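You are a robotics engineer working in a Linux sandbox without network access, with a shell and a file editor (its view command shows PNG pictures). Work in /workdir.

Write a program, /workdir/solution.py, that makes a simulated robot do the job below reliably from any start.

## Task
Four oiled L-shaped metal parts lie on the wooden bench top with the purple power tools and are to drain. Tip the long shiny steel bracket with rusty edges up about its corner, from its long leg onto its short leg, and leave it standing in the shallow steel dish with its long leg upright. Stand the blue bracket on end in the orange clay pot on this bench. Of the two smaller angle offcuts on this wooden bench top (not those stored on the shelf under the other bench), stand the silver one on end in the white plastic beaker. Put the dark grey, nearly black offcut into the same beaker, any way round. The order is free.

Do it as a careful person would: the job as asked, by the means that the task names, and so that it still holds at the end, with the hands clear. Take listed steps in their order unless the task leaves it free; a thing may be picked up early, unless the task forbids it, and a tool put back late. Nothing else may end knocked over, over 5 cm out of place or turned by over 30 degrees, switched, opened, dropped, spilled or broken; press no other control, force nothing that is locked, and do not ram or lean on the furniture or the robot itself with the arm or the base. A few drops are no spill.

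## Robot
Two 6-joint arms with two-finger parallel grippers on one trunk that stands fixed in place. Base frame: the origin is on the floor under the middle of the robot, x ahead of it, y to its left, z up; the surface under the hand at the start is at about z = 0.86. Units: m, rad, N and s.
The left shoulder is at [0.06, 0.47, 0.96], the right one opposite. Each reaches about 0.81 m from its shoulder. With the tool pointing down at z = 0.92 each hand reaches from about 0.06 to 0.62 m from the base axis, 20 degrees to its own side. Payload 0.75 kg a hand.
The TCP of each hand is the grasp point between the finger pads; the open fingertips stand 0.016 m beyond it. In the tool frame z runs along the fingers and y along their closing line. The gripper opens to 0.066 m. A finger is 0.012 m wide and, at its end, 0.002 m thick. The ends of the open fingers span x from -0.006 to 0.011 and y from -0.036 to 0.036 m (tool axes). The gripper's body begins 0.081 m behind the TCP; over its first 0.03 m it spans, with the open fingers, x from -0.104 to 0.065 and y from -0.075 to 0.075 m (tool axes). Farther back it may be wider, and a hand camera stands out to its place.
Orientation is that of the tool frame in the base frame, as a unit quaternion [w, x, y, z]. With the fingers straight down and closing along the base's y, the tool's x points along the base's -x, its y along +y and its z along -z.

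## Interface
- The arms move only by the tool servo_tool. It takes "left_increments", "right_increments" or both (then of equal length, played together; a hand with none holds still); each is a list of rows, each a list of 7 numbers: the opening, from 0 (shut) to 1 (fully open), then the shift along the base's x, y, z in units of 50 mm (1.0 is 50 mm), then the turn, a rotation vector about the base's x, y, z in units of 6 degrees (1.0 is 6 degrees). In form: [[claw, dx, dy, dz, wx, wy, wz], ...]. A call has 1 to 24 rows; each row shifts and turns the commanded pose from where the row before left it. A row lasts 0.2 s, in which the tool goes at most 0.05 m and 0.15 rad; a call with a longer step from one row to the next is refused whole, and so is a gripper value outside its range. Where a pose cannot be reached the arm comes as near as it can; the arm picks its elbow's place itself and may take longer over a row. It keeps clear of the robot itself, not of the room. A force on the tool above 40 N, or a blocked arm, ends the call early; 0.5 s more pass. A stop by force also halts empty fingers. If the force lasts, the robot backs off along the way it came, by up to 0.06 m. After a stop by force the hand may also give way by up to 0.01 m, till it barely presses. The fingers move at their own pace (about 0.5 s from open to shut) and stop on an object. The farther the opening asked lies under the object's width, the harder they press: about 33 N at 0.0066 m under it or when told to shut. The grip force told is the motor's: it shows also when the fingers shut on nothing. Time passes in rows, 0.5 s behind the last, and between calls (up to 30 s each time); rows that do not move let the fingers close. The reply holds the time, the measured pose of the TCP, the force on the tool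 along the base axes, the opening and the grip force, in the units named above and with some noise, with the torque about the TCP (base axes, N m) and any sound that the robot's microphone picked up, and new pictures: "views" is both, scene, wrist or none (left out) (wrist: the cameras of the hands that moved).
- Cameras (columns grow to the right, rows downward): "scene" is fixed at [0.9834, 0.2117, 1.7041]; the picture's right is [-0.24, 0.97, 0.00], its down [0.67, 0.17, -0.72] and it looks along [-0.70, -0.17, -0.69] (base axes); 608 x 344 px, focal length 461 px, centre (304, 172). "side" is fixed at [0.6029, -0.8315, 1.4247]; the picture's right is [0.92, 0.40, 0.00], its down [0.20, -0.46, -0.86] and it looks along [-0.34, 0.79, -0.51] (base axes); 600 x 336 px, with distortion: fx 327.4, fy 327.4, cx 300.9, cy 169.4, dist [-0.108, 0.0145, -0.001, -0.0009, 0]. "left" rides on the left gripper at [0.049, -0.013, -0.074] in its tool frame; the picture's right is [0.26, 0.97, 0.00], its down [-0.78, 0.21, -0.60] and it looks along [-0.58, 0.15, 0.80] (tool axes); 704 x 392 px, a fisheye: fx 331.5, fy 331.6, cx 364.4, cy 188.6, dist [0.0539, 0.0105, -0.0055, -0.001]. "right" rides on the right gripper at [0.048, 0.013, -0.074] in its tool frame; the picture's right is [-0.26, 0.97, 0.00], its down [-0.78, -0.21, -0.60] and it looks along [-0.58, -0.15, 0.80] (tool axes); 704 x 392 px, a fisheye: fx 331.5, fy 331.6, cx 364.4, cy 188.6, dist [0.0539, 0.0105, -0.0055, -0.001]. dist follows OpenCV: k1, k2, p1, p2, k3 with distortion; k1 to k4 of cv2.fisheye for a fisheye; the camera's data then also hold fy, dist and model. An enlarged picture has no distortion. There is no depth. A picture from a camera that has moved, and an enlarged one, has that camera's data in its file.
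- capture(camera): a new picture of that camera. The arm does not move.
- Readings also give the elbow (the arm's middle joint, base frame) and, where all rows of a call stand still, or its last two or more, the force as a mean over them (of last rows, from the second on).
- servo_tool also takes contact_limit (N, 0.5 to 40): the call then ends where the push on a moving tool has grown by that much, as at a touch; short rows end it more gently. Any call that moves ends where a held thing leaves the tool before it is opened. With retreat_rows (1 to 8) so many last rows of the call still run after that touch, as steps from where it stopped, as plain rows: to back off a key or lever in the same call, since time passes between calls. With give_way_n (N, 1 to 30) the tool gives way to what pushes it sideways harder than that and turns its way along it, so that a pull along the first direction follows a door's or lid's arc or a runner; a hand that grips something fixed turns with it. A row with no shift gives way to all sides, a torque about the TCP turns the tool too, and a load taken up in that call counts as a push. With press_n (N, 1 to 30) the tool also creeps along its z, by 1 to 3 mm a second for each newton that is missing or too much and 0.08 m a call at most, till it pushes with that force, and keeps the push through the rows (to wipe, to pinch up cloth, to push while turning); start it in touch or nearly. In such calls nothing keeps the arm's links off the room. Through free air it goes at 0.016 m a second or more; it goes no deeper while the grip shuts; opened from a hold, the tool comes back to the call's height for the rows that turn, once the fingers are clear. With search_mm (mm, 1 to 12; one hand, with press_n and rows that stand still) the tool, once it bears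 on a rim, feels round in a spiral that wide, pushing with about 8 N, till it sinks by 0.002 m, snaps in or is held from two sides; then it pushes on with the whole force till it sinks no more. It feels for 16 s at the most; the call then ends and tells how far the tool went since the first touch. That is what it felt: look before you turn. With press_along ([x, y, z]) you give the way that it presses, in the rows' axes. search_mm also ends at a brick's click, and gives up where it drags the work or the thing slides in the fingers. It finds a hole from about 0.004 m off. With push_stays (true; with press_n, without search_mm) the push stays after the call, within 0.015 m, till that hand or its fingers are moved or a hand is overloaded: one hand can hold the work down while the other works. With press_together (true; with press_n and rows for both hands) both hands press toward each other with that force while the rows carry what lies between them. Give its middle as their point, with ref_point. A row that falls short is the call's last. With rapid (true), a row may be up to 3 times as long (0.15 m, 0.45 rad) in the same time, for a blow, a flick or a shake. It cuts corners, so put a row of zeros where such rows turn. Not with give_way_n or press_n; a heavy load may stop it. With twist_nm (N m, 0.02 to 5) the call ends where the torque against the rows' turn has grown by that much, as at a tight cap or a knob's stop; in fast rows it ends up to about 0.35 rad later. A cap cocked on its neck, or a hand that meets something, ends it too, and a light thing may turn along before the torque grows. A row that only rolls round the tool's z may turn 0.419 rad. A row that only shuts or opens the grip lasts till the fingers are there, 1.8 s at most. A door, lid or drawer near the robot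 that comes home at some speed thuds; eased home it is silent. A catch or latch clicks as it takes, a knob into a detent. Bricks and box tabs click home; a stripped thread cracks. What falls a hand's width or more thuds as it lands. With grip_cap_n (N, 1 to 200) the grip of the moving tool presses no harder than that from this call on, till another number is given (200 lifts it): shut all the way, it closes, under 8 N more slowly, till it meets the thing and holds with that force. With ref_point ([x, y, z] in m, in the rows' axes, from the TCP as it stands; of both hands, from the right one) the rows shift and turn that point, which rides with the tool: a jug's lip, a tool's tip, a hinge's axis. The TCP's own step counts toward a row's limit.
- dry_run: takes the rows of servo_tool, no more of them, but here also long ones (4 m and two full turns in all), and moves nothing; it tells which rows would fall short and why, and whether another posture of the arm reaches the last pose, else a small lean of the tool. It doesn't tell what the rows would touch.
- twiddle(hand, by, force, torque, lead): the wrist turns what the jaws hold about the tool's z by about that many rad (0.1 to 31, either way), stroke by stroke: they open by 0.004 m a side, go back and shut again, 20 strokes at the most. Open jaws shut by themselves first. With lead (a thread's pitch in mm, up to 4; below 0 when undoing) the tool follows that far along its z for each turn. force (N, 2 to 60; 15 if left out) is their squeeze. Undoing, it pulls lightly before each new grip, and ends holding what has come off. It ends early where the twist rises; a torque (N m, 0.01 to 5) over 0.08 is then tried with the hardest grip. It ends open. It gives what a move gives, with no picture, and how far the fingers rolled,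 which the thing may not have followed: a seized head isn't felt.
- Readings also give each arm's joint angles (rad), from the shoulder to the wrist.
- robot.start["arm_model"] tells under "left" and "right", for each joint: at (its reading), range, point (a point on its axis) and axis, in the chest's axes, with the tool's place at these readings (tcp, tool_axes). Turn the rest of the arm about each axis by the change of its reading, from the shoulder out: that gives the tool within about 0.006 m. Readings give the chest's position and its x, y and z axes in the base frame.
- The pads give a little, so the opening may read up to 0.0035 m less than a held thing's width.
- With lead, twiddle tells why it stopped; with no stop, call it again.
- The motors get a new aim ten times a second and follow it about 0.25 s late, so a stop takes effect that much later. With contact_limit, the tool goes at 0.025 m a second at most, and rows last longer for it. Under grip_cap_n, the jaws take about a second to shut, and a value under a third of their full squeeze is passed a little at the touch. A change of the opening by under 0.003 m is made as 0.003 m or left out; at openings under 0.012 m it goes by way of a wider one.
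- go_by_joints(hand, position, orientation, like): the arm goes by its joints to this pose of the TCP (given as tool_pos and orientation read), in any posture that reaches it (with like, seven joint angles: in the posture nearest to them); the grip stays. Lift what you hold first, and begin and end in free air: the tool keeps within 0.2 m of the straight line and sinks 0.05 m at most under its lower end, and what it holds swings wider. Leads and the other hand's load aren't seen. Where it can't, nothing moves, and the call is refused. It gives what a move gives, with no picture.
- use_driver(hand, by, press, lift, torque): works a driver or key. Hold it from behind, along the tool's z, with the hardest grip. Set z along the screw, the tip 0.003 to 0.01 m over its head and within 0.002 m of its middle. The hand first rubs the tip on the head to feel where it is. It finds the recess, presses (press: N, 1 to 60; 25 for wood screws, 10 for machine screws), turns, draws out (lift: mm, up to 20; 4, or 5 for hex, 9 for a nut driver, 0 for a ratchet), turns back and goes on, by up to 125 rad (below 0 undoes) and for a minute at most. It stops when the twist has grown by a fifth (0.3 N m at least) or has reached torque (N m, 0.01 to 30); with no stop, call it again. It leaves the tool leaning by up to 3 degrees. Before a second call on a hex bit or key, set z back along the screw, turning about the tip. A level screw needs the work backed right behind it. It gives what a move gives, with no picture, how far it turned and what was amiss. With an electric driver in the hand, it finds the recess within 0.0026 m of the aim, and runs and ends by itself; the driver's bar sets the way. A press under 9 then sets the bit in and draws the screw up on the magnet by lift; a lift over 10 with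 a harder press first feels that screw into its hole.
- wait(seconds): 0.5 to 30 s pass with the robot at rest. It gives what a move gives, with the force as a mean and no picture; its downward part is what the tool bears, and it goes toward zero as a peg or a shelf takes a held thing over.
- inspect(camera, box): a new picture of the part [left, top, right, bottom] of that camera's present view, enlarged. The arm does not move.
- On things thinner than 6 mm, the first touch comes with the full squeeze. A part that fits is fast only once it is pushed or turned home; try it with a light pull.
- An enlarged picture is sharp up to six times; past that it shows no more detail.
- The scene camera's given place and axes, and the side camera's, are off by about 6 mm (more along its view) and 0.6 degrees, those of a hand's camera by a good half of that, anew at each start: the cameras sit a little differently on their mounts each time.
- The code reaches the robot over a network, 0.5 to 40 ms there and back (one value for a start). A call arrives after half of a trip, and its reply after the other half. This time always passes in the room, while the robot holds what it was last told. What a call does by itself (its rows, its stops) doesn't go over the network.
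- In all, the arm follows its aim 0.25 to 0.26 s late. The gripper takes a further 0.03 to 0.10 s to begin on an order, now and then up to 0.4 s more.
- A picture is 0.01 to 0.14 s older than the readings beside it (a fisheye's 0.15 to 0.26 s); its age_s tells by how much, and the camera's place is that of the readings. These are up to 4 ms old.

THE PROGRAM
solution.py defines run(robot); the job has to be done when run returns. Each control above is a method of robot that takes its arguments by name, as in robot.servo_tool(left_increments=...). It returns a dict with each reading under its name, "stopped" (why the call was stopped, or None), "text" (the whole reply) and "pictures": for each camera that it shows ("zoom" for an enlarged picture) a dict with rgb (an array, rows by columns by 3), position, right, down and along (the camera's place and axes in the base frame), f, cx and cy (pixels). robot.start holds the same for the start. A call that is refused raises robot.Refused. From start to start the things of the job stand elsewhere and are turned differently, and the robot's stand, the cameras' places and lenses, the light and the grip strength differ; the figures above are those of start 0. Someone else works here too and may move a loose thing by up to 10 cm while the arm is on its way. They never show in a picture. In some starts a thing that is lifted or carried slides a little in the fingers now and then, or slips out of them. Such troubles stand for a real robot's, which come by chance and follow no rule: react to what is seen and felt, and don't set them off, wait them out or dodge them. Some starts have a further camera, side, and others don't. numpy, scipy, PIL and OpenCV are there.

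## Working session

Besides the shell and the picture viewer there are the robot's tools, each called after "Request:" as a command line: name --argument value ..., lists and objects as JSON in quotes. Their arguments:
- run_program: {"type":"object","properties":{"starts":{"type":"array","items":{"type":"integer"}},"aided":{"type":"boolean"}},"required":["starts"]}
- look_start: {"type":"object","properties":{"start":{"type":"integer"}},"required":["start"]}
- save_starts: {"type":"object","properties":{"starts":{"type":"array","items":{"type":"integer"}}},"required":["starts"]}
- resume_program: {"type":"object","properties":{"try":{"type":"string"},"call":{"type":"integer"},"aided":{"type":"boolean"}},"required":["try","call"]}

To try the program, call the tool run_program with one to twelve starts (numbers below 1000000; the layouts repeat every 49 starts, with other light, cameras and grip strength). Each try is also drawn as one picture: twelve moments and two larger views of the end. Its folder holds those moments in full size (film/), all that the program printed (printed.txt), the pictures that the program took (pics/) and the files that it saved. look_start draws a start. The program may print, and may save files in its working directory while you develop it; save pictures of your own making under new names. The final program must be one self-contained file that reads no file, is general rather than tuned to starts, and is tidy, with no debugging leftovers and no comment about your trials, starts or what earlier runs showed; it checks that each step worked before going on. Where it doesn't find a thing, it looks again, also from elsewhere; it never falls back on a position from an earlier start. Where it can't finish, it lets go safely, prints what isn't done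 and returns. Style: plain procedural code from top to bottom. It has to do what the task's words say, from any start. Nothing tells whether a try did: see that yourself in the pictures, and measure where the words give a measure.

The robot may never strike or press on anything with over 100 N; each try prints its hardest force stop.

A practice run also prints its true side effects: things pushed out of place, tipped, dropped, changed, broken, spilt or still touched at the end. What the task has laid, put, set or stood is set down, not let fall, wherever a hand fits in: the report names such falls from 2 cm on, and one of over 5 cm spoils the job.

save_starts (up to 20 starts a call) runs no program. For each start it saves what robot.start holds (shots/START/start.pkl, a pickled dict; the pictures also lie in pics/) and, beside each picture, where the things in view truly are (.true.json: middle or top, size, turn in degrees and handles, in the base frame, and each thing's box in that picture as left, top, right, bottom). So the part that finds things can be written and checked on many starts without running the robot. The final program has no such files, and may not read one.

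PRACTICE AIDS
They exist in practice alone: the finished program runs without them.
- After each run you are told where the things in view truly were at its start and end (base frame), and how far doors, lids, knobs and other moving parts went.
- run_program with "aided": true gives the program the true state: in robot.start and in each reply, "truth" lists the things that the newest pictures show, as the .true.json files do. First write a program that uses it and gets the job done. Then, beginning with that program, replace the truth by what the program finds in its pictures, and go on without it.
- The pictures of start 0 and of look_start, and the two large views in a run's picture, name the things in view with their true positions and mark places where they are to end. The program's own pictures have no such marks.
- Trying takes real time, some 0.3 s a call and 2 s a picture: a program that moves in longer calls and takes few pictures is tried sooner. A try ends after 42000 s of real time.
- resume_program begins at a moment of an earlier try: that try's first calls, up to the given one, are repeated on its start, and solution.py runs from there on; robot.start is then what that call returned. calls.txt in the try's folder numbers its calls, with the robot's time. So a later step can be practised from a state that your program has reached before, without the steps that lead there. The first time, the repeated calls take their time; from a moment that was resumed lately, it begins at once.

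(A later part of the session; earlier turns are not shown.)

```bash
cd /workdir; ls . src dev; wc -l src/*.py; cat src/1_*.py
```

```text
.:
dev
pics
runs
shots
solution.py
src
start0

dev:
__pycache__
bench.pkl
build.sh
col.py
devrun.py
ed.py
err.pkl
ex.py
find49.py
fing.py
kin.py
m1.png
m2.png
mont.py
o1.txt
o2.txt
obs.py
opt.json
plan49.py
pr.sh
prof.py
q1.py
q2.py
q3.py
q4.py
q5.py
q6.py
q7.py
q8.py
show.py
sol.py
t1.py
t2.py
t3.py
t4.py
t5.py
t6.py
t7.py
t8.py
tab.py
tab2.py
tile.py
top.py
tru.py
vis0.py
viz.py
wrapper.py

src:
1_base.py
2_world.py
3_sight.py
4_plan.py
5_move.py
6_task.py
  277 src/1_base.py
  123 src/2_world.py
  493 src/3_sight.py
  385 src/4_plan.py
  393 src/5_move.py
  271 src/6_task.py
 1942 total
"""Stand four L-shaped metal parts in a dish, a clay pot and a beaker.

The things are found by matching their shapes to the pictures. One Kalman filter holds their
poses together with the errors of the cameras and of the arms, so each look also calibrates
the arm that took it. Grips, placings and paths are chosen by reach and clearance, and each
step is checked by sight and by the finger readings before the next one begins.
"""
from contextlib import suppress
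from types import SimpleNamespace as Record

import cv2
import numpy as np
from numpy.linalg import inv, norm
from scipy.sparse.csgraph import dijkstra
from scipy.spatial.distance import cdist
from scipy.spatial.transform import Rotation

DEG = np.pi / 180
UP = np.array([0.0, 0.0, 1.0])
BENCH_Z = 0.86

# ---------------------------------------------------------------- the things

# Leg A, leg B, width, thickness. A part's frame lies in the middle of its outer corner,
# with x along leg A, z along leg B and y along the corner.
PARTS = {
    "steel": (0.160, 0.050, 0.040, 0.005),
    "blue": (0.110, 0.045, 0.040, 0.005),
    "silver": (0.030, 0.030, 0.160, 0.003),
    "dark": (0.030, 0.030, 0.160, 0.003),
}
BRACKETS = ("steel", "blue")
# Outer profile as (radius, height), wall thickness, and the height at which a part stands.
CUPS = {
    "dish": Record(profile=[(0.035, 0.0), (0.054, 0.031)], wall=0.002, seat=0.005),
    "pot": Record(profile=[(0.033, 0.0), (0.046, 0.070), (0.050, 0.071), (0.051, 0.093)],
                  wall=0.006, seat=0.020),
    "beaker": Record(profile=[(0.048, 0.0), (0.057, 0.140)], wall=0.002, seat=0.005),
}
GOAL = {"steel": "dish", "blue": "pot", "silver": "beaker", "dark": "beaker"}
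COLOUR = {"steel": "steel", "blue": "blue", "silver": "grey", "dark": "dark",
          "dish": "grey", "pot": "clay", "beaker": "grey", "bench": "purple"}
TWO_COLOURS = {"steel": ("grey", "clay"), "bench": ("purple", "pale")}
TITLE = {"steel": "the steel bracket", "blue": "the blue bracket", "silver": "the silver offcut",
         "dark": "the dark offcut", "dish": "the steel dish", "pot": "the clay pot",
         "beaker": "the beaker", "bench": "the bench with the purple tools"}

# The bench's own outfit, which is located in the pictures by its purple tools. Each block is
# (middle, half size, turn in degrees, rounding), from the point under the drill's chuck.
BARRELS = [((0.100, -0.036, 0.176), (0.068, 0.024, 0.024), -20, 0.004),   # drill
           ((0.059, -0.209, 0.176), (0.044, 0.024, 0.024), -10, 0.004)]   # heat gun
BATTEN = ((0.000, 0.156, 0.020), (0.035, 0.130, 0.020), 0, 0.0)
OUTFIT = [BATTEN] + BARRELS + [
    ((0.000, 0.156, 0.050), (0.000, 0.120, 0.010), 0, 0.005),      # the batten's screws
    ((0.014, -0.005, 0.176), (0.018, 0.000, 0.000), -20, 0.020),   # chuck
    ((-0.040, 0.015, 0.176), (0.022, 0.000, 0.000), -20, 0.003),   # bit
    ((-0.049, -0.190, 0.176), (0.015, 0.005, 0.005), -10, 0.006),  # nozzle
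    ((-0.008, -0.197, 0.176), (0.011, 0.011, 0.011), -10, 0.014),
    ((0.124, -0.221, 0.176), (0.008, 0.020, 0.020), -10, 0.013),   # back of the heat gun
    ((0.122, -0.044, 0.108), (0.012, 0.000, 0.040), -20, 0.018),   # handles
    ((0.065, -0.210, 0.108), (0.016, 0.000, 0.040), -10, 0.018),
    ((0.120, -0.043, 0.034), (0.044, 0.029, 0.030), -20, 0.004),   # feet
    ((0.065, -0.209, 0.034), (0.044, 0.029, 0.030), -10, 0.004),
    ((0.095, -0.561, 0.170), (0.080, 0.005, 0.012), 5, 0.026),     # glue gun
    ((0.120, -0.560, 0.075), (0.045, 0.030, 0.075), 5, 0.004),
    ((0.000, 0.566, 0.018), (0.036, 0.056, 0.018), 0, 0.0),        # sponge
    ((-0.008, 0.756, 0.013), (0.043, 0.085, 0.013), 0, 0.0),       # trimmer guard
    ((0.240, 0.450, 0.030), (0.150, 0.330, 0.030), 0, 0.0),        # battery packs
]
FREE_TOP = ((-0.315, -0.60), (0.06, 0.80))   # the corners of the bare part of the top

# ---------------------------------------------------------------- the robot

HANDS = ("left", "right")
SHOULDER = {"left": np.array([0.06, 0.47, 0.96]), "right": np.array([0.06, -0.47, 0.96])}
SIGN = {"left": np.array([-1.0, 1, 1, -1, 1, -1]), "right": np.ones(6)}
UPPER_ARM, FOREARM, WRIST, ELBOW_SKEW = 0.30585, 0.300, 0.1998, 0.19595
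JOINT_LOW = np.array([-2.00, -1.70, 0.50, -2.90, 0.22, -2.93])
JOINT_HIGH = np.array([2.00, 1.15, 2.90, 2.90, 2.10, 2.93])
FULL_OPENING = 0.066
HAND_CAMERA = np.array([0.049, 0.0, -0.074])
FINGERTIP = np.array([0.003, 0.0, 0.0165])
# Cross-sections of a finger: z, x from and to, y from and to (beyond half the opening).
FINGER = np.array([(0.0165, -0.0025, 0.0085, 0.0000, 0.0012),
                   (-0.0420, -0.0235, 0.0295, 0.0045, 0.0250),
                   (-0.0750, -0.0200, 0.0240, 0.0060, 0.0260)])
GRIPPER = [
    ((-0.008, 0.0, -0.0865), (0.030, 0.076, 0.0125), 0, 0.0),     # rail
    ((0.044, 0.0, -0.080), (0.024, 0.028, 0.012), 0, 0.0),        # camera
    ((-0.071, 0.0, -0.118), (0.041, 0.023, 0.021), 0, 0.0),       # bracket opposite
    ((0.000, 0.0, -0.157), (0.032, 0.032, 0.058), 0, 0.0),        # motor and wrist
]
STAND = [
    ((-0.02, 0.0, 0.80), (0.18, 0.58, 0.035), 0, 0.0),
    ((-0.17, 0.0, 1.25), (0.0, 0.0, 0.45), 0, 0.035),
    ((0.06, 0.47, 0.88), (0.0, 0.0, 0.03), 0, 0.075),
    ((0.06, -0.47, 0.88), (0.0, 0.0, 0.03), 0, 0.075),
]


# ---------------------------------------------------------------- geometry

def pose(rotation=np.eye(3), position=(0.0, 0.0, 0.0)):
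    """4x4 poses from rotations and positions; like most of what follows, it takes stacks."""
    rotation, position = np.asarray(rotation), np.asarray(position, float)
    out = np.zeros(np.broadcast_shapes(rotation.shape[:-2], position.shape[:-1]) + (4, 4))
    out[..., :3, :3], out[..., :3, 3], out[..., 3, 3] = rotation, position, 1
    return out


def turn(axis, angle):
    angle = np.asarray(angle, float)
    j, k = (axis + 1) % 3, (axis + 2) % 3
    out = np.zeros(angle.shape + (3, 3))
    out[..., axis, axis] = 1
    out[..., j, j] = out[..., k, k] = np.cos(angle)
    out[..., k, j], out[..., j, k] = np.sin(angle), -np.sin(angle)
    return out


def rotation_of(vector):
    vector = np.asarray(vector, float)
    return Rotation.from_rotvec(vector.reshape(-1, 3)).as_matrix().reshape(vector.shape + (3,))


def vector_of(rotation):
    flat = rotation[..., :3, :3].reshape(-1, 3, 3)
    return Rotation.from_matrix(flat).as_rotvec().reshape(rotation.shape[:-2] + (3,))


def twist(six, about=np.zeros(3)):
    """The motion of a shift (first three numbers) and a turn about a point (last three)."""
    rotation = rotation_of(six[..., 3:])
    return pose(rotation, six[..., :3] + about - rotation @ about)


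def apply(frame, points):
    points = np.asarray(points, float)
    if points.ndim == 1:
        return frame[..., :3, :3] @ points + frame[..., :3, 3]
    return points @ np.swapaxes(frame[..., :3, :3], -1, -2) + frame[..., None, :3, 3]


def raised(frame, height):
    return pose(position=np.multiply.outer(height, UP)) @ frame


def unit(vectors):
    return vectors / (norm(vectors, axis=-1, keepdims=True) + 1e-12)


def ramp(value, zero, one):
    return np.clip((value - zero) / (one - zero), 0, 1)


def grid(*axes):
    return np.stack(np.meshgrid(*axes, indexing="ij"), -1).reshape(-1, len(axes))


def without(table, key):
    return {other: value for other, value in table.items() if other != key}


def tool_pose(point, heading, lean, anchor=FINGERTIP):
    """The tool with its anchor at a point, its camera facing the heading, leaning back."""
    rotation = turn(2, heading) @ turn(1, np.pi - np.asarray(lean))
    return pose(rotation, point - (rotation @ np.asarray(anchor)[..., None])[..., 0])


def forward(hand, joints):
    """The tool's pose and the elbow's place for joint angles."""
    q = joints * SIGN[hand]
    waist = turn(2, q[..., 0])
    elbow = SHOULDER[hand] + UPPER_ARM * (waist @ turn(1, q[..., 1] + ELBOW_SKEW))[..., 2]
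    forearm = waist @ turn(1, q[..., 1] + q[..., 2])
    tool = forearm @ turn(2, q[..., 3]) @ turn(1, q[..., 4]) @ turn(2, q[..., 5])
    return pose(tool, elbow + FOREARM * forearm[..., 2] + WRIST * tool[..., 2]), elbow


def inverse(hand, tool):
    """Joint angles with the elbow up; out of reach, the elbow comes out straight."""
    wrist = tool[..., :3, 3] - WRIST * tool[..., :3, 2] - SHOULDER[hand]
    waist = np.arctan2(wrist[..., 1], wrist[..., 0])
    cosine = ((wrist ** 2).sum(-1) - UPPER_ARM ** 2 - FOREARM ** 2) / (2 * UPPER_ARM * FOREARM)
    bend = np.arccos(np.clip(cosine, -1, 1))
    lift = (np.arctan2(norm(wrist[..., :2], axis=-1), wrist[..., 2])
            - np.arctan2(FOREARM * np.sin(bend), UPPER_ARM + FOREARM * np.cos(bend)))
    m = np.swapaxes(turn(2, waist) @ turn(1, lift + bend), -1, -2) @ tool[..., :3, :3]
    return SIGN[hand] * np.stack([
        waist, lift - ELBOW_SKEW, bend + ELBOW_SKEW, np.arctan2(m[..., 1, 2], m[..., 0, 2]),
        np.arccos(np.clip(m[..., 2, 2], -1, 1)), np.arctan2(m[..., 2, 1], -m[..., 2, 0])], -1)


# ---------------------------------------------------------------- solids

def blocks(table, frame=np.eye(4)):
    """Rounded boxes as (pose, half size, rounding)."""
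    return [(frame @ pose(turn(2, yaw * DEG), middle), np.array(half), rounding)
            for middle, half, yaw, rounding in table]


def part_blocks(name, frame=np.eye(4)):
    a, b, width, t = PARTS[name]
    return blocks([((a / 2, 0, t / 2), (a / 2, width / 2, t / 2), 0, 0.0),
                   ((t / 2, 0, b / 2), (t / 2, width / 2, b / 2), 0, 0.0)], frame)


def block_points(solids, step):
    """Points that fill the cores of rounded boxes."""
    return np.vstack([apply(frame, grid(*[np.linspace(-h, h, int(np.ceil(2 * h / step)) + 1)
                                          for h in half])) for frame, half, _ in solids])


def middle_of(name):
    return np.array([PARTS[name][0] / 2, 0, PARTS[name][1] / 2]) if name in PARTS else np.zeros(3)


def finger_section(z):
    return np.stack([np.interp(-z, -FINGER[:, 0], FINGER[:, k]) for k in range(1, 5)], -1)


def arm_blocks(hand, tool, elbow, opening):
    solids = blocks(GRIPPER, tool)
    for z in np.arange(0.0115, -0.075, -0.01):
        x0, x1, y0, y1 = finger_section(z - 0.002)
        solids += blocks([(((x0 + x1) / 2, side * (opening + y0 + y1) / 2, z),
                           ((x1 - x0) / 2, (y1 - y0) / 2, 0.005), 0, 0.0) for side in (-1, 1)], tool)
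    for start, end in ((SHOULDER[hand], elbow), (elbow, apply(tool, (0, 0, -WRIST)))):
        along = unit(end - start)
        across = unit(np.cross(along, (0.01, 1, 0)))
        frame = pose(np.array([along, across, np.cross(along, across)]).T, (start + end) / 2)
        solids.append((frame, np.array([norm(end - start) / 2, 0, 0]), 0.04))
    return solids


def block_distance(solids, points):
    best = np.full(points.shape[:-1], 1.0)
    for frame, half, rounding in solids:
        d = np.abs((points - frame[:3, 3]) @ frame[:3, :3]) - half
        out = np.maximum(d, 0)
        inside = np.minimum(np.maximum(np.maximum(d[..., 0], d[..., 1]), d[..., 2]), 0)
        best = np.minimum(best, np.sqrt(np.einsum("...i,...i", out, out)) + inside - rounding)
    return best


def wall_distance(name, frame, points):
    cup, local = CUPS[name], (points - frame[:3, 3]) @ frame[:3, :3]
    foot, rim = np.array(cup.profile[0]), np.array(cup.profile[-1])
    offset = np.stack([np.hypot(local[..., 0], local[..., 1]) + cup.wall / 2, local[..., 2]], -1) - foot
    share = np.clip(offset @ (rim - foot) / ((rim - foot) ** 2).sum(), 0, 1)
    return norm(offset - share[..., None] * (rim - foot), axis=-1) - cup.wall / 2


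def behind_blocks(solids, eye, points, margin):
    """Which points are hidden from the eye by the boxes, grown by a margin."""
    back = inv(np.array([frame for frame, _, _ in solids]))[:, :3]
    half = np.array([half + rounding + margin for _, half, rounding in solids])[..., None]
    start = back[..., :3] @ points.T + back[..., 3:]
    ray = back[..., :3] @ (eye - points).T + 1e-12
    middle, reach = -start / ray, half / np.abs(ray)
    enter, leave = (middle - reach).max(1), (middle + reach).min(1)
    return ((enter < leave) & (leave > 0) & (enter < 0.9)).any(0)


def behind_wall(name, eye, points):
    """Which points are hidden by a cup's wall; all is given in the cup's frame."""
    (r0, _), (r1, height) = CUPS[name].profile[0], CUPS[name].profile[-1]
    ray, slope = eye - points, (r1 - r0) / height
    radius = r0 - 0.001 + slope * points[:, 2]
    a = (ray[:, :2] ** 2).sum(1) - (slope * ray[:, 2]) ** 2
    b = (points[:, :2] * ray[:, :2]).sum(1) - radius * slope * ray[:, 2]
    square = b * b - a * ((points[:, :2] ** 2).sum(1) - radius ** 2)
    t = (np.outer([-1, 1], np.sqrt(np.maximum(square, 0))) - b) / a
    z = points[:, 2] + t * ray[:, 2]
    return ((square > 0) & (t * norm(ray, axis=1) > 0.004) & (t < 1) & (z > 0) & (z < height)).any(0)
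```

```bash
cd /workdir; cat src/2_*.py
```

```text
# ---------------------------------------------------------------- what is known

# Each unknown is six numbers: joint errors, or a shift and a turn, with these spreads.
ARM_SPREAD = {
    " joints": [0.6 * DEG] * 3 + [2.5 * DEG] * 3,
    " base": [0.005] * 3 + [0.1 * DEG] * 3,
    " drift": [0.002] * 3 + [0.35 * DEG] * 3,
    "": [0.005] * 3 + [0.35 * DEG] * 3,   # the camera on its mount
}
SPREAD = {**{camera: [0.007] * 3 + [0.6 * DEG] * 3 for camera in ("scene", "side")},
          **{hand + kind: spread for hand in HANDS for kind, spread in ARM_SPREAD.items()},
          **{name: [0.0] * 6 for name in COLOUR}}
SLOT = {name: slice(6 * k, 6 * k + 6) for k, name in enumerate(SPREAD)}
LYING = [0.012, 0.012, 0.0003, 0.2 * DEG, 0.2 * DEG, 8 * DEG]
SQUARE = [0.015, 0.015, 0.0003, 0.05 * DEG, 0.05 * DEG, 1 * DEG]
NUDGED = [0.002, 0.002, 0.0, 0.0, 0.0, DEG]
LOOSE = [0.006, 0.006, 0.004, 5 * DEG, 5 * DEG, 5 * DEG]
STOOD = [0.004, 0.004, 0.002, 4 * DEG, 4 * DEG, 4 * DEG]
GRIPPED = [0.003, 0.0005, 0.003, DEG, 4 * DEG, DEG]
SLIPPED = [0.007, 0.001, 0.007, 1.5 * DEG, 6 * DEG, 1.5 * DEG]


def new_world(robot):
    spread = np.concatenate(list(SPREAD.values()))
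    w = Record(robot=robot, reply=robot.start, x=np.zeros(len(spread)), cov=np.diag(spread ** 2),
               things={}, lost={}, unchecked=[], arms={}, fixed={}, moving=HANDS[0],
               random=np.random.default_rng(0))
    for hand in HANDS:
        w.arms[hand] = Record(aim=read_joints(w, hand), slack=np.zeros(6), opening=FULL_OPENING,
                              holding=0.0, sighted=False, goal=None, failed=[])
    for camera in ("scene", "side"):
        if camera in robot.start["pictures"]:
            w.fixed[camera] = robot.start["pictures"][camera]
    return w


def read_joints(w, hand):
    return inverse(hand, read_tool(w, hand))


def read_tool(w, hand):
    rotation = Rotation.from_quat(np.roll(w.reply[hand + "_orientation"], -1)).as_matrix()
    return pose(rotation, w.reply[hand + "_tool_pos"])


def tool_at(w, hand, joints=None, x=None):
    """Where the tool truly is at these joint readings (by default, the present ones)."""
    joints = read_joints(w, hand) if joints is None else joints
    x = w.x if x is None else x
    return (twist(x[..., SLOT[hand + " base"]], SHOULDER[hand])
            @ forward(hand, joints + x[..., SLOT[hand + " joints"]])[0]
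            @ twist(x[..., SLOT[hand + " drift"]]))


def joints_for(w, hand, tool):
    """The joint readings at which the tool truly has this pose."""
    base, drift = twist(w.x[SLOT[hand + " base"]], SHOULDER[hand]), twist(w.x[SLOT[hand + " drift"]])
    return inverse(hand, inv(base) @ tool @ inv(drift)) - w.x[SLOT[hand + " joints"]]


def set_thing(w, name, frame, spread, hand=None):
    """Note a thing's pose in the room, or in the tool's frame of the hand that holds it."""
    about = FINGERTIP if hand else apply(frame, middle_of(name))
    w.things[name] = Record(frame=frame, about=about, hand=hand)
    w.x[SLOT[name]] = w.cov[SLOT[name]] = w.cov[:, SLOT[name]] = 0
    loosen(w, name, spread)


def loosen(w, name, spread):
    w.cov[SLOT[name], SLOT[name]] += np.diag(np.square(spread))


def where(w, name, x=None):
    x = w.x if x is None else x
    if name in HANDS:
        return tool_at(w, name, x=x)
    thing = w.things[name]
    frame = twist(x[..., SLOT[name]], thing.about) @ thing.frame
    return tool_at(w, thing.hand, x=x) @ frame if thing.hand else frame


def load_of(w, hand):
    return next((name for name, thing in w.things.items() if thing.hand == hand), None)


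def grip_on(w, name):
    """The tool's pose in the frame of the part that it holds."""
    return inv(where(w, name)) @ where(w, w.things[name].hand)


def fade_drift(w, hand, travel):
    """The part of an arm's error that depends on its posture is forgotten as it moves."""
    slot, keep = SLOT[hand + " drift"], np.exp(-travel / 0.5)
    w.x[slot] *= keep
    w.cov[slot] *= keep
    w.cov[:, slot] *= keep
    loosen(w, hand + " drift", np.array(SPREAD[hand + " drift"]) * np.sqrt(1 - keep ** 2))


def arm_solids(w, hand):
    return arm_blocks(hand, where(w, hand), forward(hand, read_joints(w, hand))[1],
                      w.reply[hand + "_width"])


def long_axis(name, frame):
    return frame[..., :3, 0 if name in BRACKETS else 1]


def in_cup(w, name):
    """Whether a part stands free with its lower end down in its cup."""
    if name not in w.things or GOAL[name] not in w.things or w.things[name].hand:
        return False
    frame, cup = inv(where(w, GOAL[name])) @ where(w, name), CUPS[GOAL[name]]
    points = apply(frame, PART_POINTS[name])
    low = points[points[:, 2] < points[:, 2].min() + 0.012].mean(0)
    return (abs(long_axis(name, frame)[2]) > np.cos((10 if name == "steel" else 35) * DEG)
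            and norm(low[:2]) < cup.profile[0][0] and low[2] < cup.seat + 0.025)


def contents(w, cup):
    return [name for name in PARTS if GOAL[name] == cup and in_cup(w, name)]
```

```bash
cd /workdir; cat src/3_*.py
```

```text
# ---------------------------------------------------------------- pictures

def new_view(w, camera, picture):
    """A picture with its camera's data and, for each colour, how well each pixel has it."""
    image = cv2.GaussianBlur(picture["rgb"].astype(np.float32), (0, 0), 0.7)
    logs = np.log(image + 8)
    red, yellow, light = logs[..., 0] - logs[..., 1], logs[..., 1] - logs[..., 2], logs.mean(-1)
    wood = (red > 0.12) & (red < 0.45) & (yellow > 0.28) & (yellow < 0.7) & (light > 4.2)
    light = light - (np.median(light[wood]) if wood.sum() > 500 else 5.0)
    plain = ramp(red, -0.25, -0.13) * ramp(yellow, -0.2, -0.1)
    colours = {
        "grey": plain * ramp(red + yellow, 0.42, 0.2) * ramp(light, -0.8, -0.45),
        "dark": plain * ramp(red + yellow, 0.65, 0.4) * ramp(light, -0.15, -0.45),
        "blue": ramp(red, -0.06, -0.18) * ramp(yellow, -0.05, -0.15),
        "clay": ramp(red, 0.35, 0.55) * ramp(yellow, 0.0, 0.15),
        "purple": ramp(red, 0.1, 0.25) * ramp(yellow, -0.08, -0.2),
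        "pale": ramp(light, 0.08, 0.28) * ramp(yellow, 0.12, 0.22),
    }
    colours["steel"] = np.maximum(colours["grey"], colours["clay"])
    axes = Rotation.from_matrix(np.array([picture[k] for k in ("right", "down", "along")]).T)
    frame = pose(axes.as_matrix(), picture["position"])
    if camera in HANDS:
        frame = inv(read_tool(w, camera)) @ frame
    return Record(camera=camera, picture=picture, image=image, colours=colours, frame=frame,
                  frozen=None, arms=None)


def camera_at(w, view, x=None):
    if view.frozen is not None:
        return view.frozen
    x = w.x if x is None else x
    frame = twist(x[..., SLOT[view.camera]], view.frame[:3, 3]) @ view.frame
    return tool_at(w, view.camera, x=x) @ frame if view.camera in HANDS else frame


def project(picture, points):
    """The pixels of points that are given in the camera's frame."""
    radius, depth = np.hypot(points[..., 0], points[..., 1]) + 1e-12, points[..., 2]
    angle, k = np.arctan2(radius, depth), picture.get("dist")
    if picture.get("model") == "fisheye":
        reach = angle * np.polyval([k[3], k[2], k[1], k[0], 1], angle ** 2)
    else:
        reach = np.tan(np.minimum(angle, 1.2))
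        if k is not None:
            reach = reach * np.polyval([k[4], k[1], k[0], 1], reach ** 2)
    flat = points[..., :2] * np.where(angle < 1.3, reach / radius, 1e3 / radius)[..., None]
    focal = (picture["f"], picture.get("fy", picture["f"]))
    return flat * focal + (picture["cx"] - 0.5, picture["cy"] - 0.5)


def in_picture(picture, pixels, border=4):
    size = np.array(picture["rgb"].shape[1::-1])
    return ((pixels > border) & (pixels < size - 1 - border)).all(-1)


def sample(image, pixels):
    return cv2.remap(image, pixels.astype(np.float32), None, cv2.INTER_LINEAR)


def hidden(w, view, eye, places, points):
    """Which points the robot and the things at these places hide from a view's eye."""
    if view.arms is None:
        view.arms = [solid for hand in HANDS for solid in arm_solids(w, hand)]
    out = behind_blocks(view.arms, eye, points, 0.0015 if view.camera in HANDS else 0.004)
    solids = []
    for name, frame in places.items():
        if name in CUPS:
            out |= behind_wall(name, apply(inv(frame), eye), apply(inv(frame), points))
        else:
            solids += part_blocks(name, frame) if name in PARTS else blocks(OUTFIT, frame)
    return out | behind_blocks(solids, eye, points, 0.001) if solids else out


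# ---------------------------------------------------------------- outlines

def prism_edges(front, back, step):
    """Points on the edges of a prism: place, direction, and for the two faces that meet
    there the outward normal and the direction into the face."""
    rows, count = [], len(front)
    cap = unit(np.cross(front, np.roll(front, -1, 0)).sum(0))
    cap *= np.sign(cap @ (front[0] - back[0]))
    spin = np.sign(np.cross(front, np.roll(front, -1, 0)).sum(0) @ cap)
    along, deep = unit(np.roll(front, -1, 0) - front), unit(back - front)
    sides = spin * unit(np.cross(deep, along))
    for i in range(count):
        j = (i + 1) % count
        inward = spin * np.cross(cap, along[i])
        for start, end, faces in (
                (front[i], back[i], (sides[i], along[i], sides[i - 1], -along[i - 1])),
                (front[i], front[j], (sides[i], deep[i], cap, inward)),
                (back[i], back[j], (sides[i], -deep[i], -cap, inward))):
            n = max(1, round(norm(end - start) / step))
            rows += [(start + (end - start) * (k + 0.5) / n, (end - start) / n, *faces) for k in range(n)]
    return np.array(rows)


def part_edges(name):
    a, b, width, t = PARTS[name]
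    profile = np.array([(0, 0, 0), (a, 0, 0), (a, 0, t), (t, 0, t), (t, 0, b), (0, 0, b)])
    return prism_edges(profile - (0, width / 2, 0), profile + (0, width / 2, 0), 0.003)


def finger_outline(opening):
    """The edges of the open fingers' inner faces, as their own camera sees them."""
    corners = np.array([(-0.0113, 0.0021, -0.015), (-0.0019, 0, 0.0165),
                        (0.0083, 0, 0.0165), (0.0183, 0.0021, -0.015)]) + (0, opening / 2, 0)
    rows = []
    for start, end, count in zip(corners, corners[1:], (16, 8, 16)):
        points = np.linspace(start, end, count + 2)[1:-1]
        rows += [(point, points[1] - points[0], corners.mean(0) + (0, 0.01, 0) - point) for point in points]
    return np.vstack([rows, np.multiply(rows, (1, -1, 1))])


def barrel_edges():
    circle = np.roll(turn(2, np.arange(16) * np.pi / 8)[..., 0], 1, axis=1)
    return np.vstack([prism_edges(apply(frame, front * circle - (half[0], 0, 0)),
                                  apply(frame, 0.028 * circle + (half[0], 0, 0)), 0.006)
                      for (frame, half, _), front in zip(blocks(BARRELS), (0.025, 0.028))])


def batten_edges():
    middle, half, _, _ = BATTEN
    top = middle + np.array([(-1, -1, 1), (1, -1, 1), (1, 1, 1), (-1, 1, 1)]) * half
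    return prism_edges(top, top - 1e-4 * UP, 0.005)


EDGES = {name: part_edges(name) for name in PARTS}
EDGES.update(purple=barrel_edges(), pale=batten_edges())
STEP = 1e-5


def prism_outline(edges, eye, counted=True):
    """Place, direction and inward direction of each edge point, and whether it lies between
    a (counted) face that the eye sees and one that it doesn't."""
    first, second = ((((eye - edges[:, :1]) * edges[:, [2, 4]]).sum(2) > 0) & counted).T
    inward = np.where(first[:, None], edges[:, 3], edges[:, 5])
    return np.stack([edges[:, 0], edges[:, 1], inward], 1), first != second


def part_outline(name, colour, eye, up):
    """The outline of the faces that show a colour, and that of the part's other faces: bare metal
    mirrors the wood, unless it faces upward or mirrors a leg that does. The steel bracket is
    bare on its inner faces only; the others have the colour of clay."""
    edges, solids = EDGES[name], part_blocks(name)
    points, normals = edges[:, 0], edges[:, [2, 4]]
    inner = np.isclose((normals * edges[:, :1]).sum(2), PARTS[name][3])
    faces = inner ^ (colour == "clay") if name == "steel" else True
    lit = (normals @ up > 0.4) | (inner & (max(up[0], up[2]) > 0.7)) | (colour in ("blue", "clay"))
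    lit_rows, lit_rim = prism_outline(edges, eye, faces & lit)
    rows, rim = prism_outline(edges, eye)
    backed = behind_blocks(solids, 2 * points - eye, points, -0.0002)
    keep = ~behind_blocks(solids, eye, points, -0.0002) & ~(backed & rim)
    return lit_rows[lit_rim & keep], rows[rim & keep & prism_outline(edges, eye, faces & ~lit)[1]]


def cup_outline(name, eye, step=0.004):
    """The rim, the sides and the near half of the foot."""
    def ring(radius, z, angles, inward):
        out = turn(2, angles)[..., 0]
        return np.stack([radius * out + z * UP, step * np.cross(UP, out), inward * UP - out], 1)

    profile, facing = CUPS[name].profile, np.arctan2(eye[1], eye[0])
    rows = [ring(*profile[-1], np.arange(0, 2 * np.pi, step / profile[-1][0]), 0)]
    for (r0, z0), (r1, z1) in zip(profile, profile[1:]):
        slope = (r1 - r0) / (z1 - z0)
        cosine = (r0 + slope * (eye[2] - z0)) / norm(eye[:2])
        if abs(cosine) >= 1 or name == "dish" or z1 - z0 < step:
            continue
        half = np.arccos(cosine)
        if z0 == 0:
            rows.append(ring(r0, 0, facing + np.arange(-half, half, step / r0), 1))
        for out in turn(2, [facing - half, facing + half])[..., 0]:
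            rows.append([((r0 + slope * (z - z0)) * out + z * UP, step * (slope * out + UP), -out)
                         for z in np.arange(z0 + step, z1 - step / 2, step)])
    return np.vstack(rows)


def outline_rows(w, name, colour, eye, up):
    """The outline that has a thing's colour inside it, and the one that may have any."""
    if name in PARTS:
        return part_outline(name, colour, eye, up)
    if name in CUPS:
        rows = cup_outline(name, eye)
    elif name in HANDS:
        rows = finger_outline(w.reply[name + "_width"])
    else:
        rows, rim = prism_outline(EDGES[colour], eye)
        if colour == "pale":
            rim &= ~behind_blocks(blocks(OUTFIT[1:]), eye, rows[:, 0], 0.0)
        rows = rows[rim]
    return rows, rows[:0]


def outline(w, view, name, colour, cameras, frames, others):
    """The outline that a thing (or a hand's fingertips) should show in a view: pixels, outward
    normals, weights, and how the pixels move with each unknown. The cameras and frames are
    the present ones, followed by those after a small step in each unknown."""
    frame = inv(cameras[0]) @ frames[0]
    rows, mirrors = outline_rows(w, name, colour, inv(frame)[:3, 3], frames[0, 2, :3])
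    rows, coloured = np.vstack([rows, mirrors]), np.arange(len(rows) + len(mirrors)) < len(rows)
    pixels = project(view.picture, apply(frame, rows[:, 0]))
    keep = coloured | (cdist(pixels, pixels[coloured]).min(1, initial=9) > 4)
    keep &= in_picture(view.picture, pixels)
    if name in COLOUR and keep.any():
        keep &= ~hidden(w, view, cameras[0, :3, 3], others, apply(frames[0], rows[:, 0]))
    if keep.sum() < 3:
        return None
    rows, points, pixels, coloured = rows[keep], rows[keep, 0], pixels[keep], coloured[keep]
    nearby = project(view.picture, apply(frame, points[:, None] + STEP * np.eye(3)))
    slope = np.swapaxes(nearby - pixels[:, None], 1, 2) / STEP
    tangent, inward = (np.einsum("nij,nj->ni", slope, rows[:, k]) for k in (1, 2))
    normals = unit(tangent)[:, ::-1] * (1, -1)
    normals *= -np.sign((normals * inward).sum(1))[:, None]
    change, about = (inv(cameras[1:] @ frame) @ frames[1:] - np.eye(4)) / STEP, middle_of(name)
    motion = np.vstack([(change[:, :3, 3] + change[:, :3, :3] @ about).T,
                        change[:, 2, 1], change[:, 0, 2], change[:, 1, 0]])
    flow = np.concatenate([slope, np.cross((points - about)[:, None], slope)], -1)
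    trust = np.where(coloured, 1, 0.4)
    return Record(view=view, pixels=pixels, normals=normals, flow=flow, motion=motion,
                  weight=trust * np.minimum(norm(tangent, axis=1) / 4, 1), coloured=coloured,
                  length=trust * norm(rows[:, 1], axis=1), colour=view.colours[colour])


def outlines(w, views, names):
    steps = w.x + STEP * np.vstack([np.zeros(len(w.x)), np.eye(len(w.x))])
    places = {name: where(w, name) for name in w.things}
    cameras = [np.broadcast_to(camera_at(w, view, steps), (len(steps), 4, 4)) for view in views]
    found = []
    for name in names:
        frames, others = where(w, name, steps), without(places, name)
        colours = TWO_COLOURS.get(name, [COLOUR.get(name, "dark")])
        found += [outline(w, view, name, colour, camera, frames, others)
                  for view, camera in zip(views, cameras) for colour in colours
                  if name in (view.camera, *COLOUR)]
    return [line for line in found if line]


def nearest_edges(line, radius):
    """For each outline point, how far along its normal the best edge lies, and how good it is."""
    offsets = np.arange(-radius - 3, radius + 3.1, 0.5)
    pixels = line.pixels[:, None] + line.normals[:, None] * offsets[:, None]
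    tangent = (line.normals[:, ::-1] * (1, -1))[:, None]
    values = sum(sample(line.view.image, pixels + k * tangent) for k in (-1.5, 0, 1.5)) / 3
    slope = norm(values[:, 2:] - values[:, :-2], axis=2)
    before, here, after = slope[:, 4:-6], slope[:, 5:-5], slope[:, 6:-4]
    colour = sample(line.colour, pixels)
    inside = np.max([colour[:, k:k - 12] for k in (1, 2, 3, 4)], 0)
    inside = np.maximum(inside, 0.6 * ~line.coloured[:, None])
    outside, offsets = np.mean([colour[:, k:k - 12] for k in (9, 10, 11)], 0), offsets[6:-6]
    quality = here / (here + 12) * (0.15 + inside) * (1 - 0.6 * outside) * (here >= before) * (here > after)
    best = np.arange(len(quality)), (quality * np.exp(-0.5 * (offsets / radius) ** 2)).argmax(1)
    bend = np.minimum(before[best] - 2 * here[best] + after[best], -1e-6)
    return offsets[best[1]] + np.clip(0.25 * (before[best] - after[best]) / bend, -0.5, 0.5), quality[best]


def support(w, views, name):
    """How much of a thing's outline is in sight (m), and what share of it the pictures show."""
    seen = shown = 0.0
    for line in outlines(w, views, [name]):
        offset, quality = nearest_edges(line, 3)
        seen += line.length.sum()
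        shown += (line.length * ramp(quality, 0.05, 0.35) * ramp(np.abs(offset), 2.5, 1.0)).sum()
    return seen, shown / max(seen, 1e-6)


# ---------------------------------------------------------------- fitting

def align(w, views, names, mean):
    """Try errors for those that lay the outlines on their colours: at random and ever finer,
    then along each direction in which the outlines can still slide."""
    values, vectors = np.linalg.eigh(w.cov)
    root = vectors * np.sqrt(np.maximum(values, 0))
    best = np.linalg.lstsq(root, w.x - mean, rcond=1e-6)[0]
    for scale in (1.2, 0.6, 0.3, 0.15, 0.0, 0.0):
        lines = outlines(w, views, names)
        flows = [line.flow[::2] @ (line.motion @ root) for line in lines]
        across = [np.einsum("ni,nij->nj", line.normals[::2], flow) for line, flow in zip(lines, flows)]
        strength, directions = np.linalg.eigh(sum((a.T @ a / len(a) for a in across), np.zeros_like(root)))
        directions = directions[:, strength > 1].T
        if not len(directions):
            return
        steps = (scale * w.random.standard_normal((600, len(directions))) if scale
                 else np.kron(np.linspace(-2.5, 2.5, 41)[:, None], np.eye(len(directions))))
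        steps = np.vstack([np.zeros(len(directions)), steps]) @ directions
        score = -0.25 * ((best + steps) ** 2).sum(1)
        for line, flow in zip(lines, flows):
            moved = line.pixels[::2, None] + np.swapaxes(flow @ steps.T, 1, 2)
            gap = np.clip(0.4 * scale * np.sqrt((flow ** 2).sum(-1).mean()), 2, 8)
            soft, out = cv2.GaussianBlur(line.colour, (0, 0), gap * 0.7), gap * line.normals[::2, None]
            score += line.weight[::2] @ (sample(soft, moved - out) - sample(soft, moved + out))
        best = best + steps[score.argmax()]
        w.x = mean + root @ best


def refine(w, views, names, mean, radii=(6, 4, 3, 2, 2)):
    """Pull the outlines onto the edges in the pictures. Gives the new covariance."""
    floor = np.diag([0.0004 ** 2] * 3 + [(0.3 * DEG) ** 2] * 3)
    cov = w.cov
    for radius in radii:
        edges = [(line, *nearest_edges(line, radius)) for line in outlines(w, views, names)]
        start = w.x
        for _ in range(3):
            information, pull = np.zeros_like(w.cov), np.zeros_like(w.x)
            for line, offset, quality in edges:
                slope = np.einsum("ni,nij->nj", line.normals, line.flow)
                miss = offset - slope @ (line.motion @ (w.x - start))
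                weight = line.weight * quality * (quality > 0.1) / (1 + (miss / (0.4 * radius)) ** 2) ** 2
                normal = (slope.T * weight) @ slope
                soften = line.motion.T @ inv(np.eye(6) + normal @ floor)
                information += soften @ normal @ line.motion
                pull += soften @ ((slope.T * weight) @ offset + normal @ line.motion @ (start - mean))
            cov = np.linalg.solve(np.eye(len(mean)) + w.cov @ information, w.cov)
            w.x = mean + cov @ pull
    return (cov + cov.T) / 2


def resting_poses(name):
    """The rotations in which a thing can rest on the bench, the usual one first."""
    if name not in PARTS:
        return [np.eye(3)]
    roof = turn(1, np.pi - np.arctan2(PARTS[name][1], PARTS[name][0]))
    others = [turn(0, np.pi / 2), turn(0, -np.pi / 2), turn(1, -np.pi / 2)]
    return [np.eye(3), roof] + (others if name in BRACKETS else others[:1])


def template(name, rotation):
    """A thing's pose at rest about the origin, points of its colour, and points around it."""
    if name == "bench":
        inside, ring = [], []
        for frame, half, _ in blocks(BARRELS):
            along = np.linspace(0.008 - half[0], half[0] - 0.008, 8)
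            inside.append(apply(frame, grid(along, [-0.015, 0.015], [0.0])))
            ring += [apply(frame, grid(along, [-0.042, 0.042], [0.0])),
                     apply(frame, grid([-half[0] - 0.025, half[0] + 0.025], [-0.015, 0, 0.015], [0.0]))]
        return np.eye(4), np.vstack(inside), np.vstack(ring)
    if name in CUPS:
        (r0, _), (r1, height) = CUPS[name].profile[0], CUPS[name].profile[-1]
        circle = turn(2, np.arange(16) * np.pi / 8)[..., 0]
        rim = height * UP
        inside = [0.8 * r0 * circle + 0.01 * UP, (r1 - 0.006) * circle + rim, 0.5 * r1 * circle + rim]
        return np.eye(4), np.vstack(inside), np.vstack([(r1 + 0.01) * circle + rim, (r1 + 0.005) * circle])
    points = block_points(part_blocks(name), 0.01) @ rotation.T
    frame = pose(rotation, -np.append((points.min(0) + points.max(0))[:2] / 2, points[:, 2].min()))
    solids = part_blocks(name, frame)
    inside = block_points([(f, np.maximum(half - 0.005, 0), 0) for f, half, _ in solids], 0.012)
    ring = grid(np.arange(-0.11, 0.111, 0.01), np.arange(-0.11, 0.111, 0.01), [0.0])
    shadow = np.min([block_distance(solids, ring + z * UP) for z in np.arange(0, 0.05, 0.004)], 0)
    return frame, inside, ring[np.abs(shadow - 0.012) < 0.0055]


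def on_bench(w, points, margin):
    local = apply(inv(where(w, "bench")), points)[..., :2]
    return ((local > np.add(FREE_TOP[0], margin)) & (local < np.subtract(FREE_TOP[1], margin))).all(-1)


def has_room(w, name, frame):
    """Whether a thing could be there: on the top, and not inside another."""
    if name == "bench":
        return True
    points = apply(frame, PART_POINTS[name] if name in PARTS else template(name, None)[1])
    others = obstacles(w, None, [name] + [part for part in PARTS if GOAL[part] == name])
    gaps = np.min([distance(others, np.stack([points, points * (1, 1, 0) + (BENCH_Z + 0.002) * UP], 1))]
                  + [norm(points[:, :2] - cup[:2, 3], axis=1) - 0.035 for _, cup in others.cups], 0)
    return on_bench(w, points.mean(0), 0.0) and (gaps < 0.004).mean() < 0.12


def end_for_end(name, frame):
    return twist(np.append(np.zeros(3), np.pi * UP), apply(frame, middle_of(name))) @ frame


def colour_map(w, views, name, points):
    """How well the views that reach each point of a grid show a thing's colour there."""
    others = without({other: where(w, other) for other in w.things}, name)
    total, weights, rough = 0.1, 0.3, points[1::3, 1::3]
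    for view in views:
        camera = camera_at(w, view)
        pixels = project(view.picture, apply(inv(camera), points))
        clear = ~hidden(w, view, camera[:3, 3], others, rough.reshape(-1, 3))
        weight = cv2.resize(np.float32(clear.reshape(rough.shape[:2])), pixels.shape[1::-1])
        weight *= in_picture(view.picture, pixels)
        total = total + weight * sample(view.colours[COLOUR[name]], pixels)
        weights = weights + weight
    return total / weights


def likely_poses(w, views, name, rotations):
    """Slide a thing's template over the top and give the poses at which its colour fits best."""
    cell, pad, low, high = 0.004, 80, (0.12, -0.76), (0.86, 0.76)
    if name != "bench":
        low, high = np.add(FREE_TOP, where(w, "bench")[:2, 3]) + [[-0.04], [0.04]]
    xs, ys = np.arange(low[0], high[0], cell), np.arange(low[1], high[1], cell)
    cells = grid(xs, ys, [BENCH_Z]).reshape(len(xs), len(ys), 3)
    layers, peaks = {}, []

    def mean_at(points):
        steps = np.round(points / (cell, cell, 0.01)).astype(int) + (pad, pad, 0)
        for level in set(steps[:, 2]) - set(layers):
            layers[level] = np.pad(colour_map(w, views, name, cells + 0.01 * level * UP), pad)
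        return sum(layers[k][i:i + len(xs), j:j + len(ys)] for i, j, k in steps) / len(steps)

    for rotation in rotations:
        frame, inside, ring = template(name, rotation)
        for spin in turn(2, np.arange(0, 360, 7.5 if name in PARTS else 360) * DEG):
            score = np.float32(mean_at(inside @ spin.T) - 0.7 * mean_at(ring @ spin.T))
            tops = (score == cv2.dilate(score, np.ones((9, 9)))) & (score > 0.1)
            scores, places = score[tops], cells[tops]
            peaks += [(scores[k], pose(spin, places[k]) @ frame) for k in np.argsort(-scores)[:4]]
    chosen, corners = [], 0.05 * np.eye(3)
    peaks.sort(key=lambda peak: -peak[0])
    for score, frame in peaks:
        if len(chosen) >= (10 if name in PARTS else 4) or (chosen and score < 0.45 * peaks[0][0]):
            break
        gaps = [np.abs(apply(frame, corners) - apply(other, corners)).max() for other in chosen]
        if min(gaps, default=1) > 0.025 and has_room(w, name, frame):
            chosen += [frame] + [end_for_end(name, frame)] * (name in PARTS)
    return chosen


def remembered(w):
    return w.x.copy(), w.cov.copy(), dict(w.things)


def try_poses(w, views, name, frames, spread, needed, hand=None, on_top=False):
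    """Fit a thing from each of these poses (in the tool's frame, if a hand holds it). Gives the
    best fit that shows the needed share of its outline and beats the present pose, or None."""
    def evidence():
        seen, share = support(w, views, name)
        return seen * (share - 0.35), share

    kept, winner = (w.x, w.cov, w.things), None
    best = max(1.1 * evidence()[0] + 0.02 if name in w.things else 0, 0.04 if on_top else 0.01)
    for frame in frames:
        w.x, w.cov, w.things = kept[0].copy(), kept[1].copy(), dict(kept[2])
        set_thing(w, name, frame, spread, hand)
        mean = w.x.copy()
        align(w, views, [name], mean)
        refine(w, views, [name], mean, (4, 3, 2))
        (score, share), frame = evidence(), where(w, name)
        if score > best and share > needed and (not on_top or has_room(w, name, frame)):
            best, winner = score, inv(where(w, hand)) @ frame if hand else frame
    w.x, w.cov, w.things = kept
    return winner


def search(w, views, name, rotations, needed=0.45):
    """Look all over the top for a thing that rests in one of these rotations."""
    frames = likely_poses(w, views, name, rotations)
    spread = SQUARE if name == "bench" else LYING
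    return try_poses(w, views, name, frames, spread, needed, on_top=True)


def swivelled_poses(frame):
    """The poses to which a held part may have turned between the fingers."""
    return twist(np.outer(np.arange(-84, 85, 14) * DEG, (0, 0, 0, 0, 1, 0)), FINGERTIP) @ frame


def leaning_poses(name, frame):
    """The poses to which a part that stood so in its cup may have tipped."""
    corners = apply(frame, block_points(part_blocks(name), 1))
    foot = corners[corners[:, 2] < corners[:, 2].min() + 0.02]
    heading = np.arctan2(frame[1, 2], frame[0, 2])
    count, angles = (4, (25, 60, 80)) if name == "steel" else (6, (12, 24))
    return [frame] + [twist(np.append(np.zeros(3), angle * DEG * np.cross(UP, ahead)),
                            foot[(foot @ ahead - foot[:, 2]).argmax()]) @ frame
                      for ahead in turn(2, heading + np.arange(count) * 2 * np.pi / count)[..., 0]
                      for angle in angles]


def update(w, views, names):
    """Fit the named things and the cameras to new pictures, and keep the result."""
    mean = w.x.copy()
    align(w, views, names, mean)
    w.cov = refine(w, views, names, mean)
    for name, thing in w.things.items():
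        frame = twist(w.x[SLOT[name]], thing.about) @ thing.frame
        w.things[name] = Record(frame=frame, hand=thing.hand,
                                about=thing.about if thing.hand else apply(frame, middle_of(name)))
        w.x[SLOT[name]] = 0


def fit_fingers(w, view):
    """Learn how a hand's camera sits on its mount from where it sees the open fingers."""
    hand = view.camera
    for _ in range(3):
        if w.arms[hand].sighted or w.reply[hand + "_width"] < 0.06:
            return
        kept = remembered(w)
        update(w, [view], [hand])
        w.arms[hand].sighted = support(w, [view], hand)[1] > 0.65
        if not w.arms[hand].sighted:
            w.x, w.cov, w.things = kept
```

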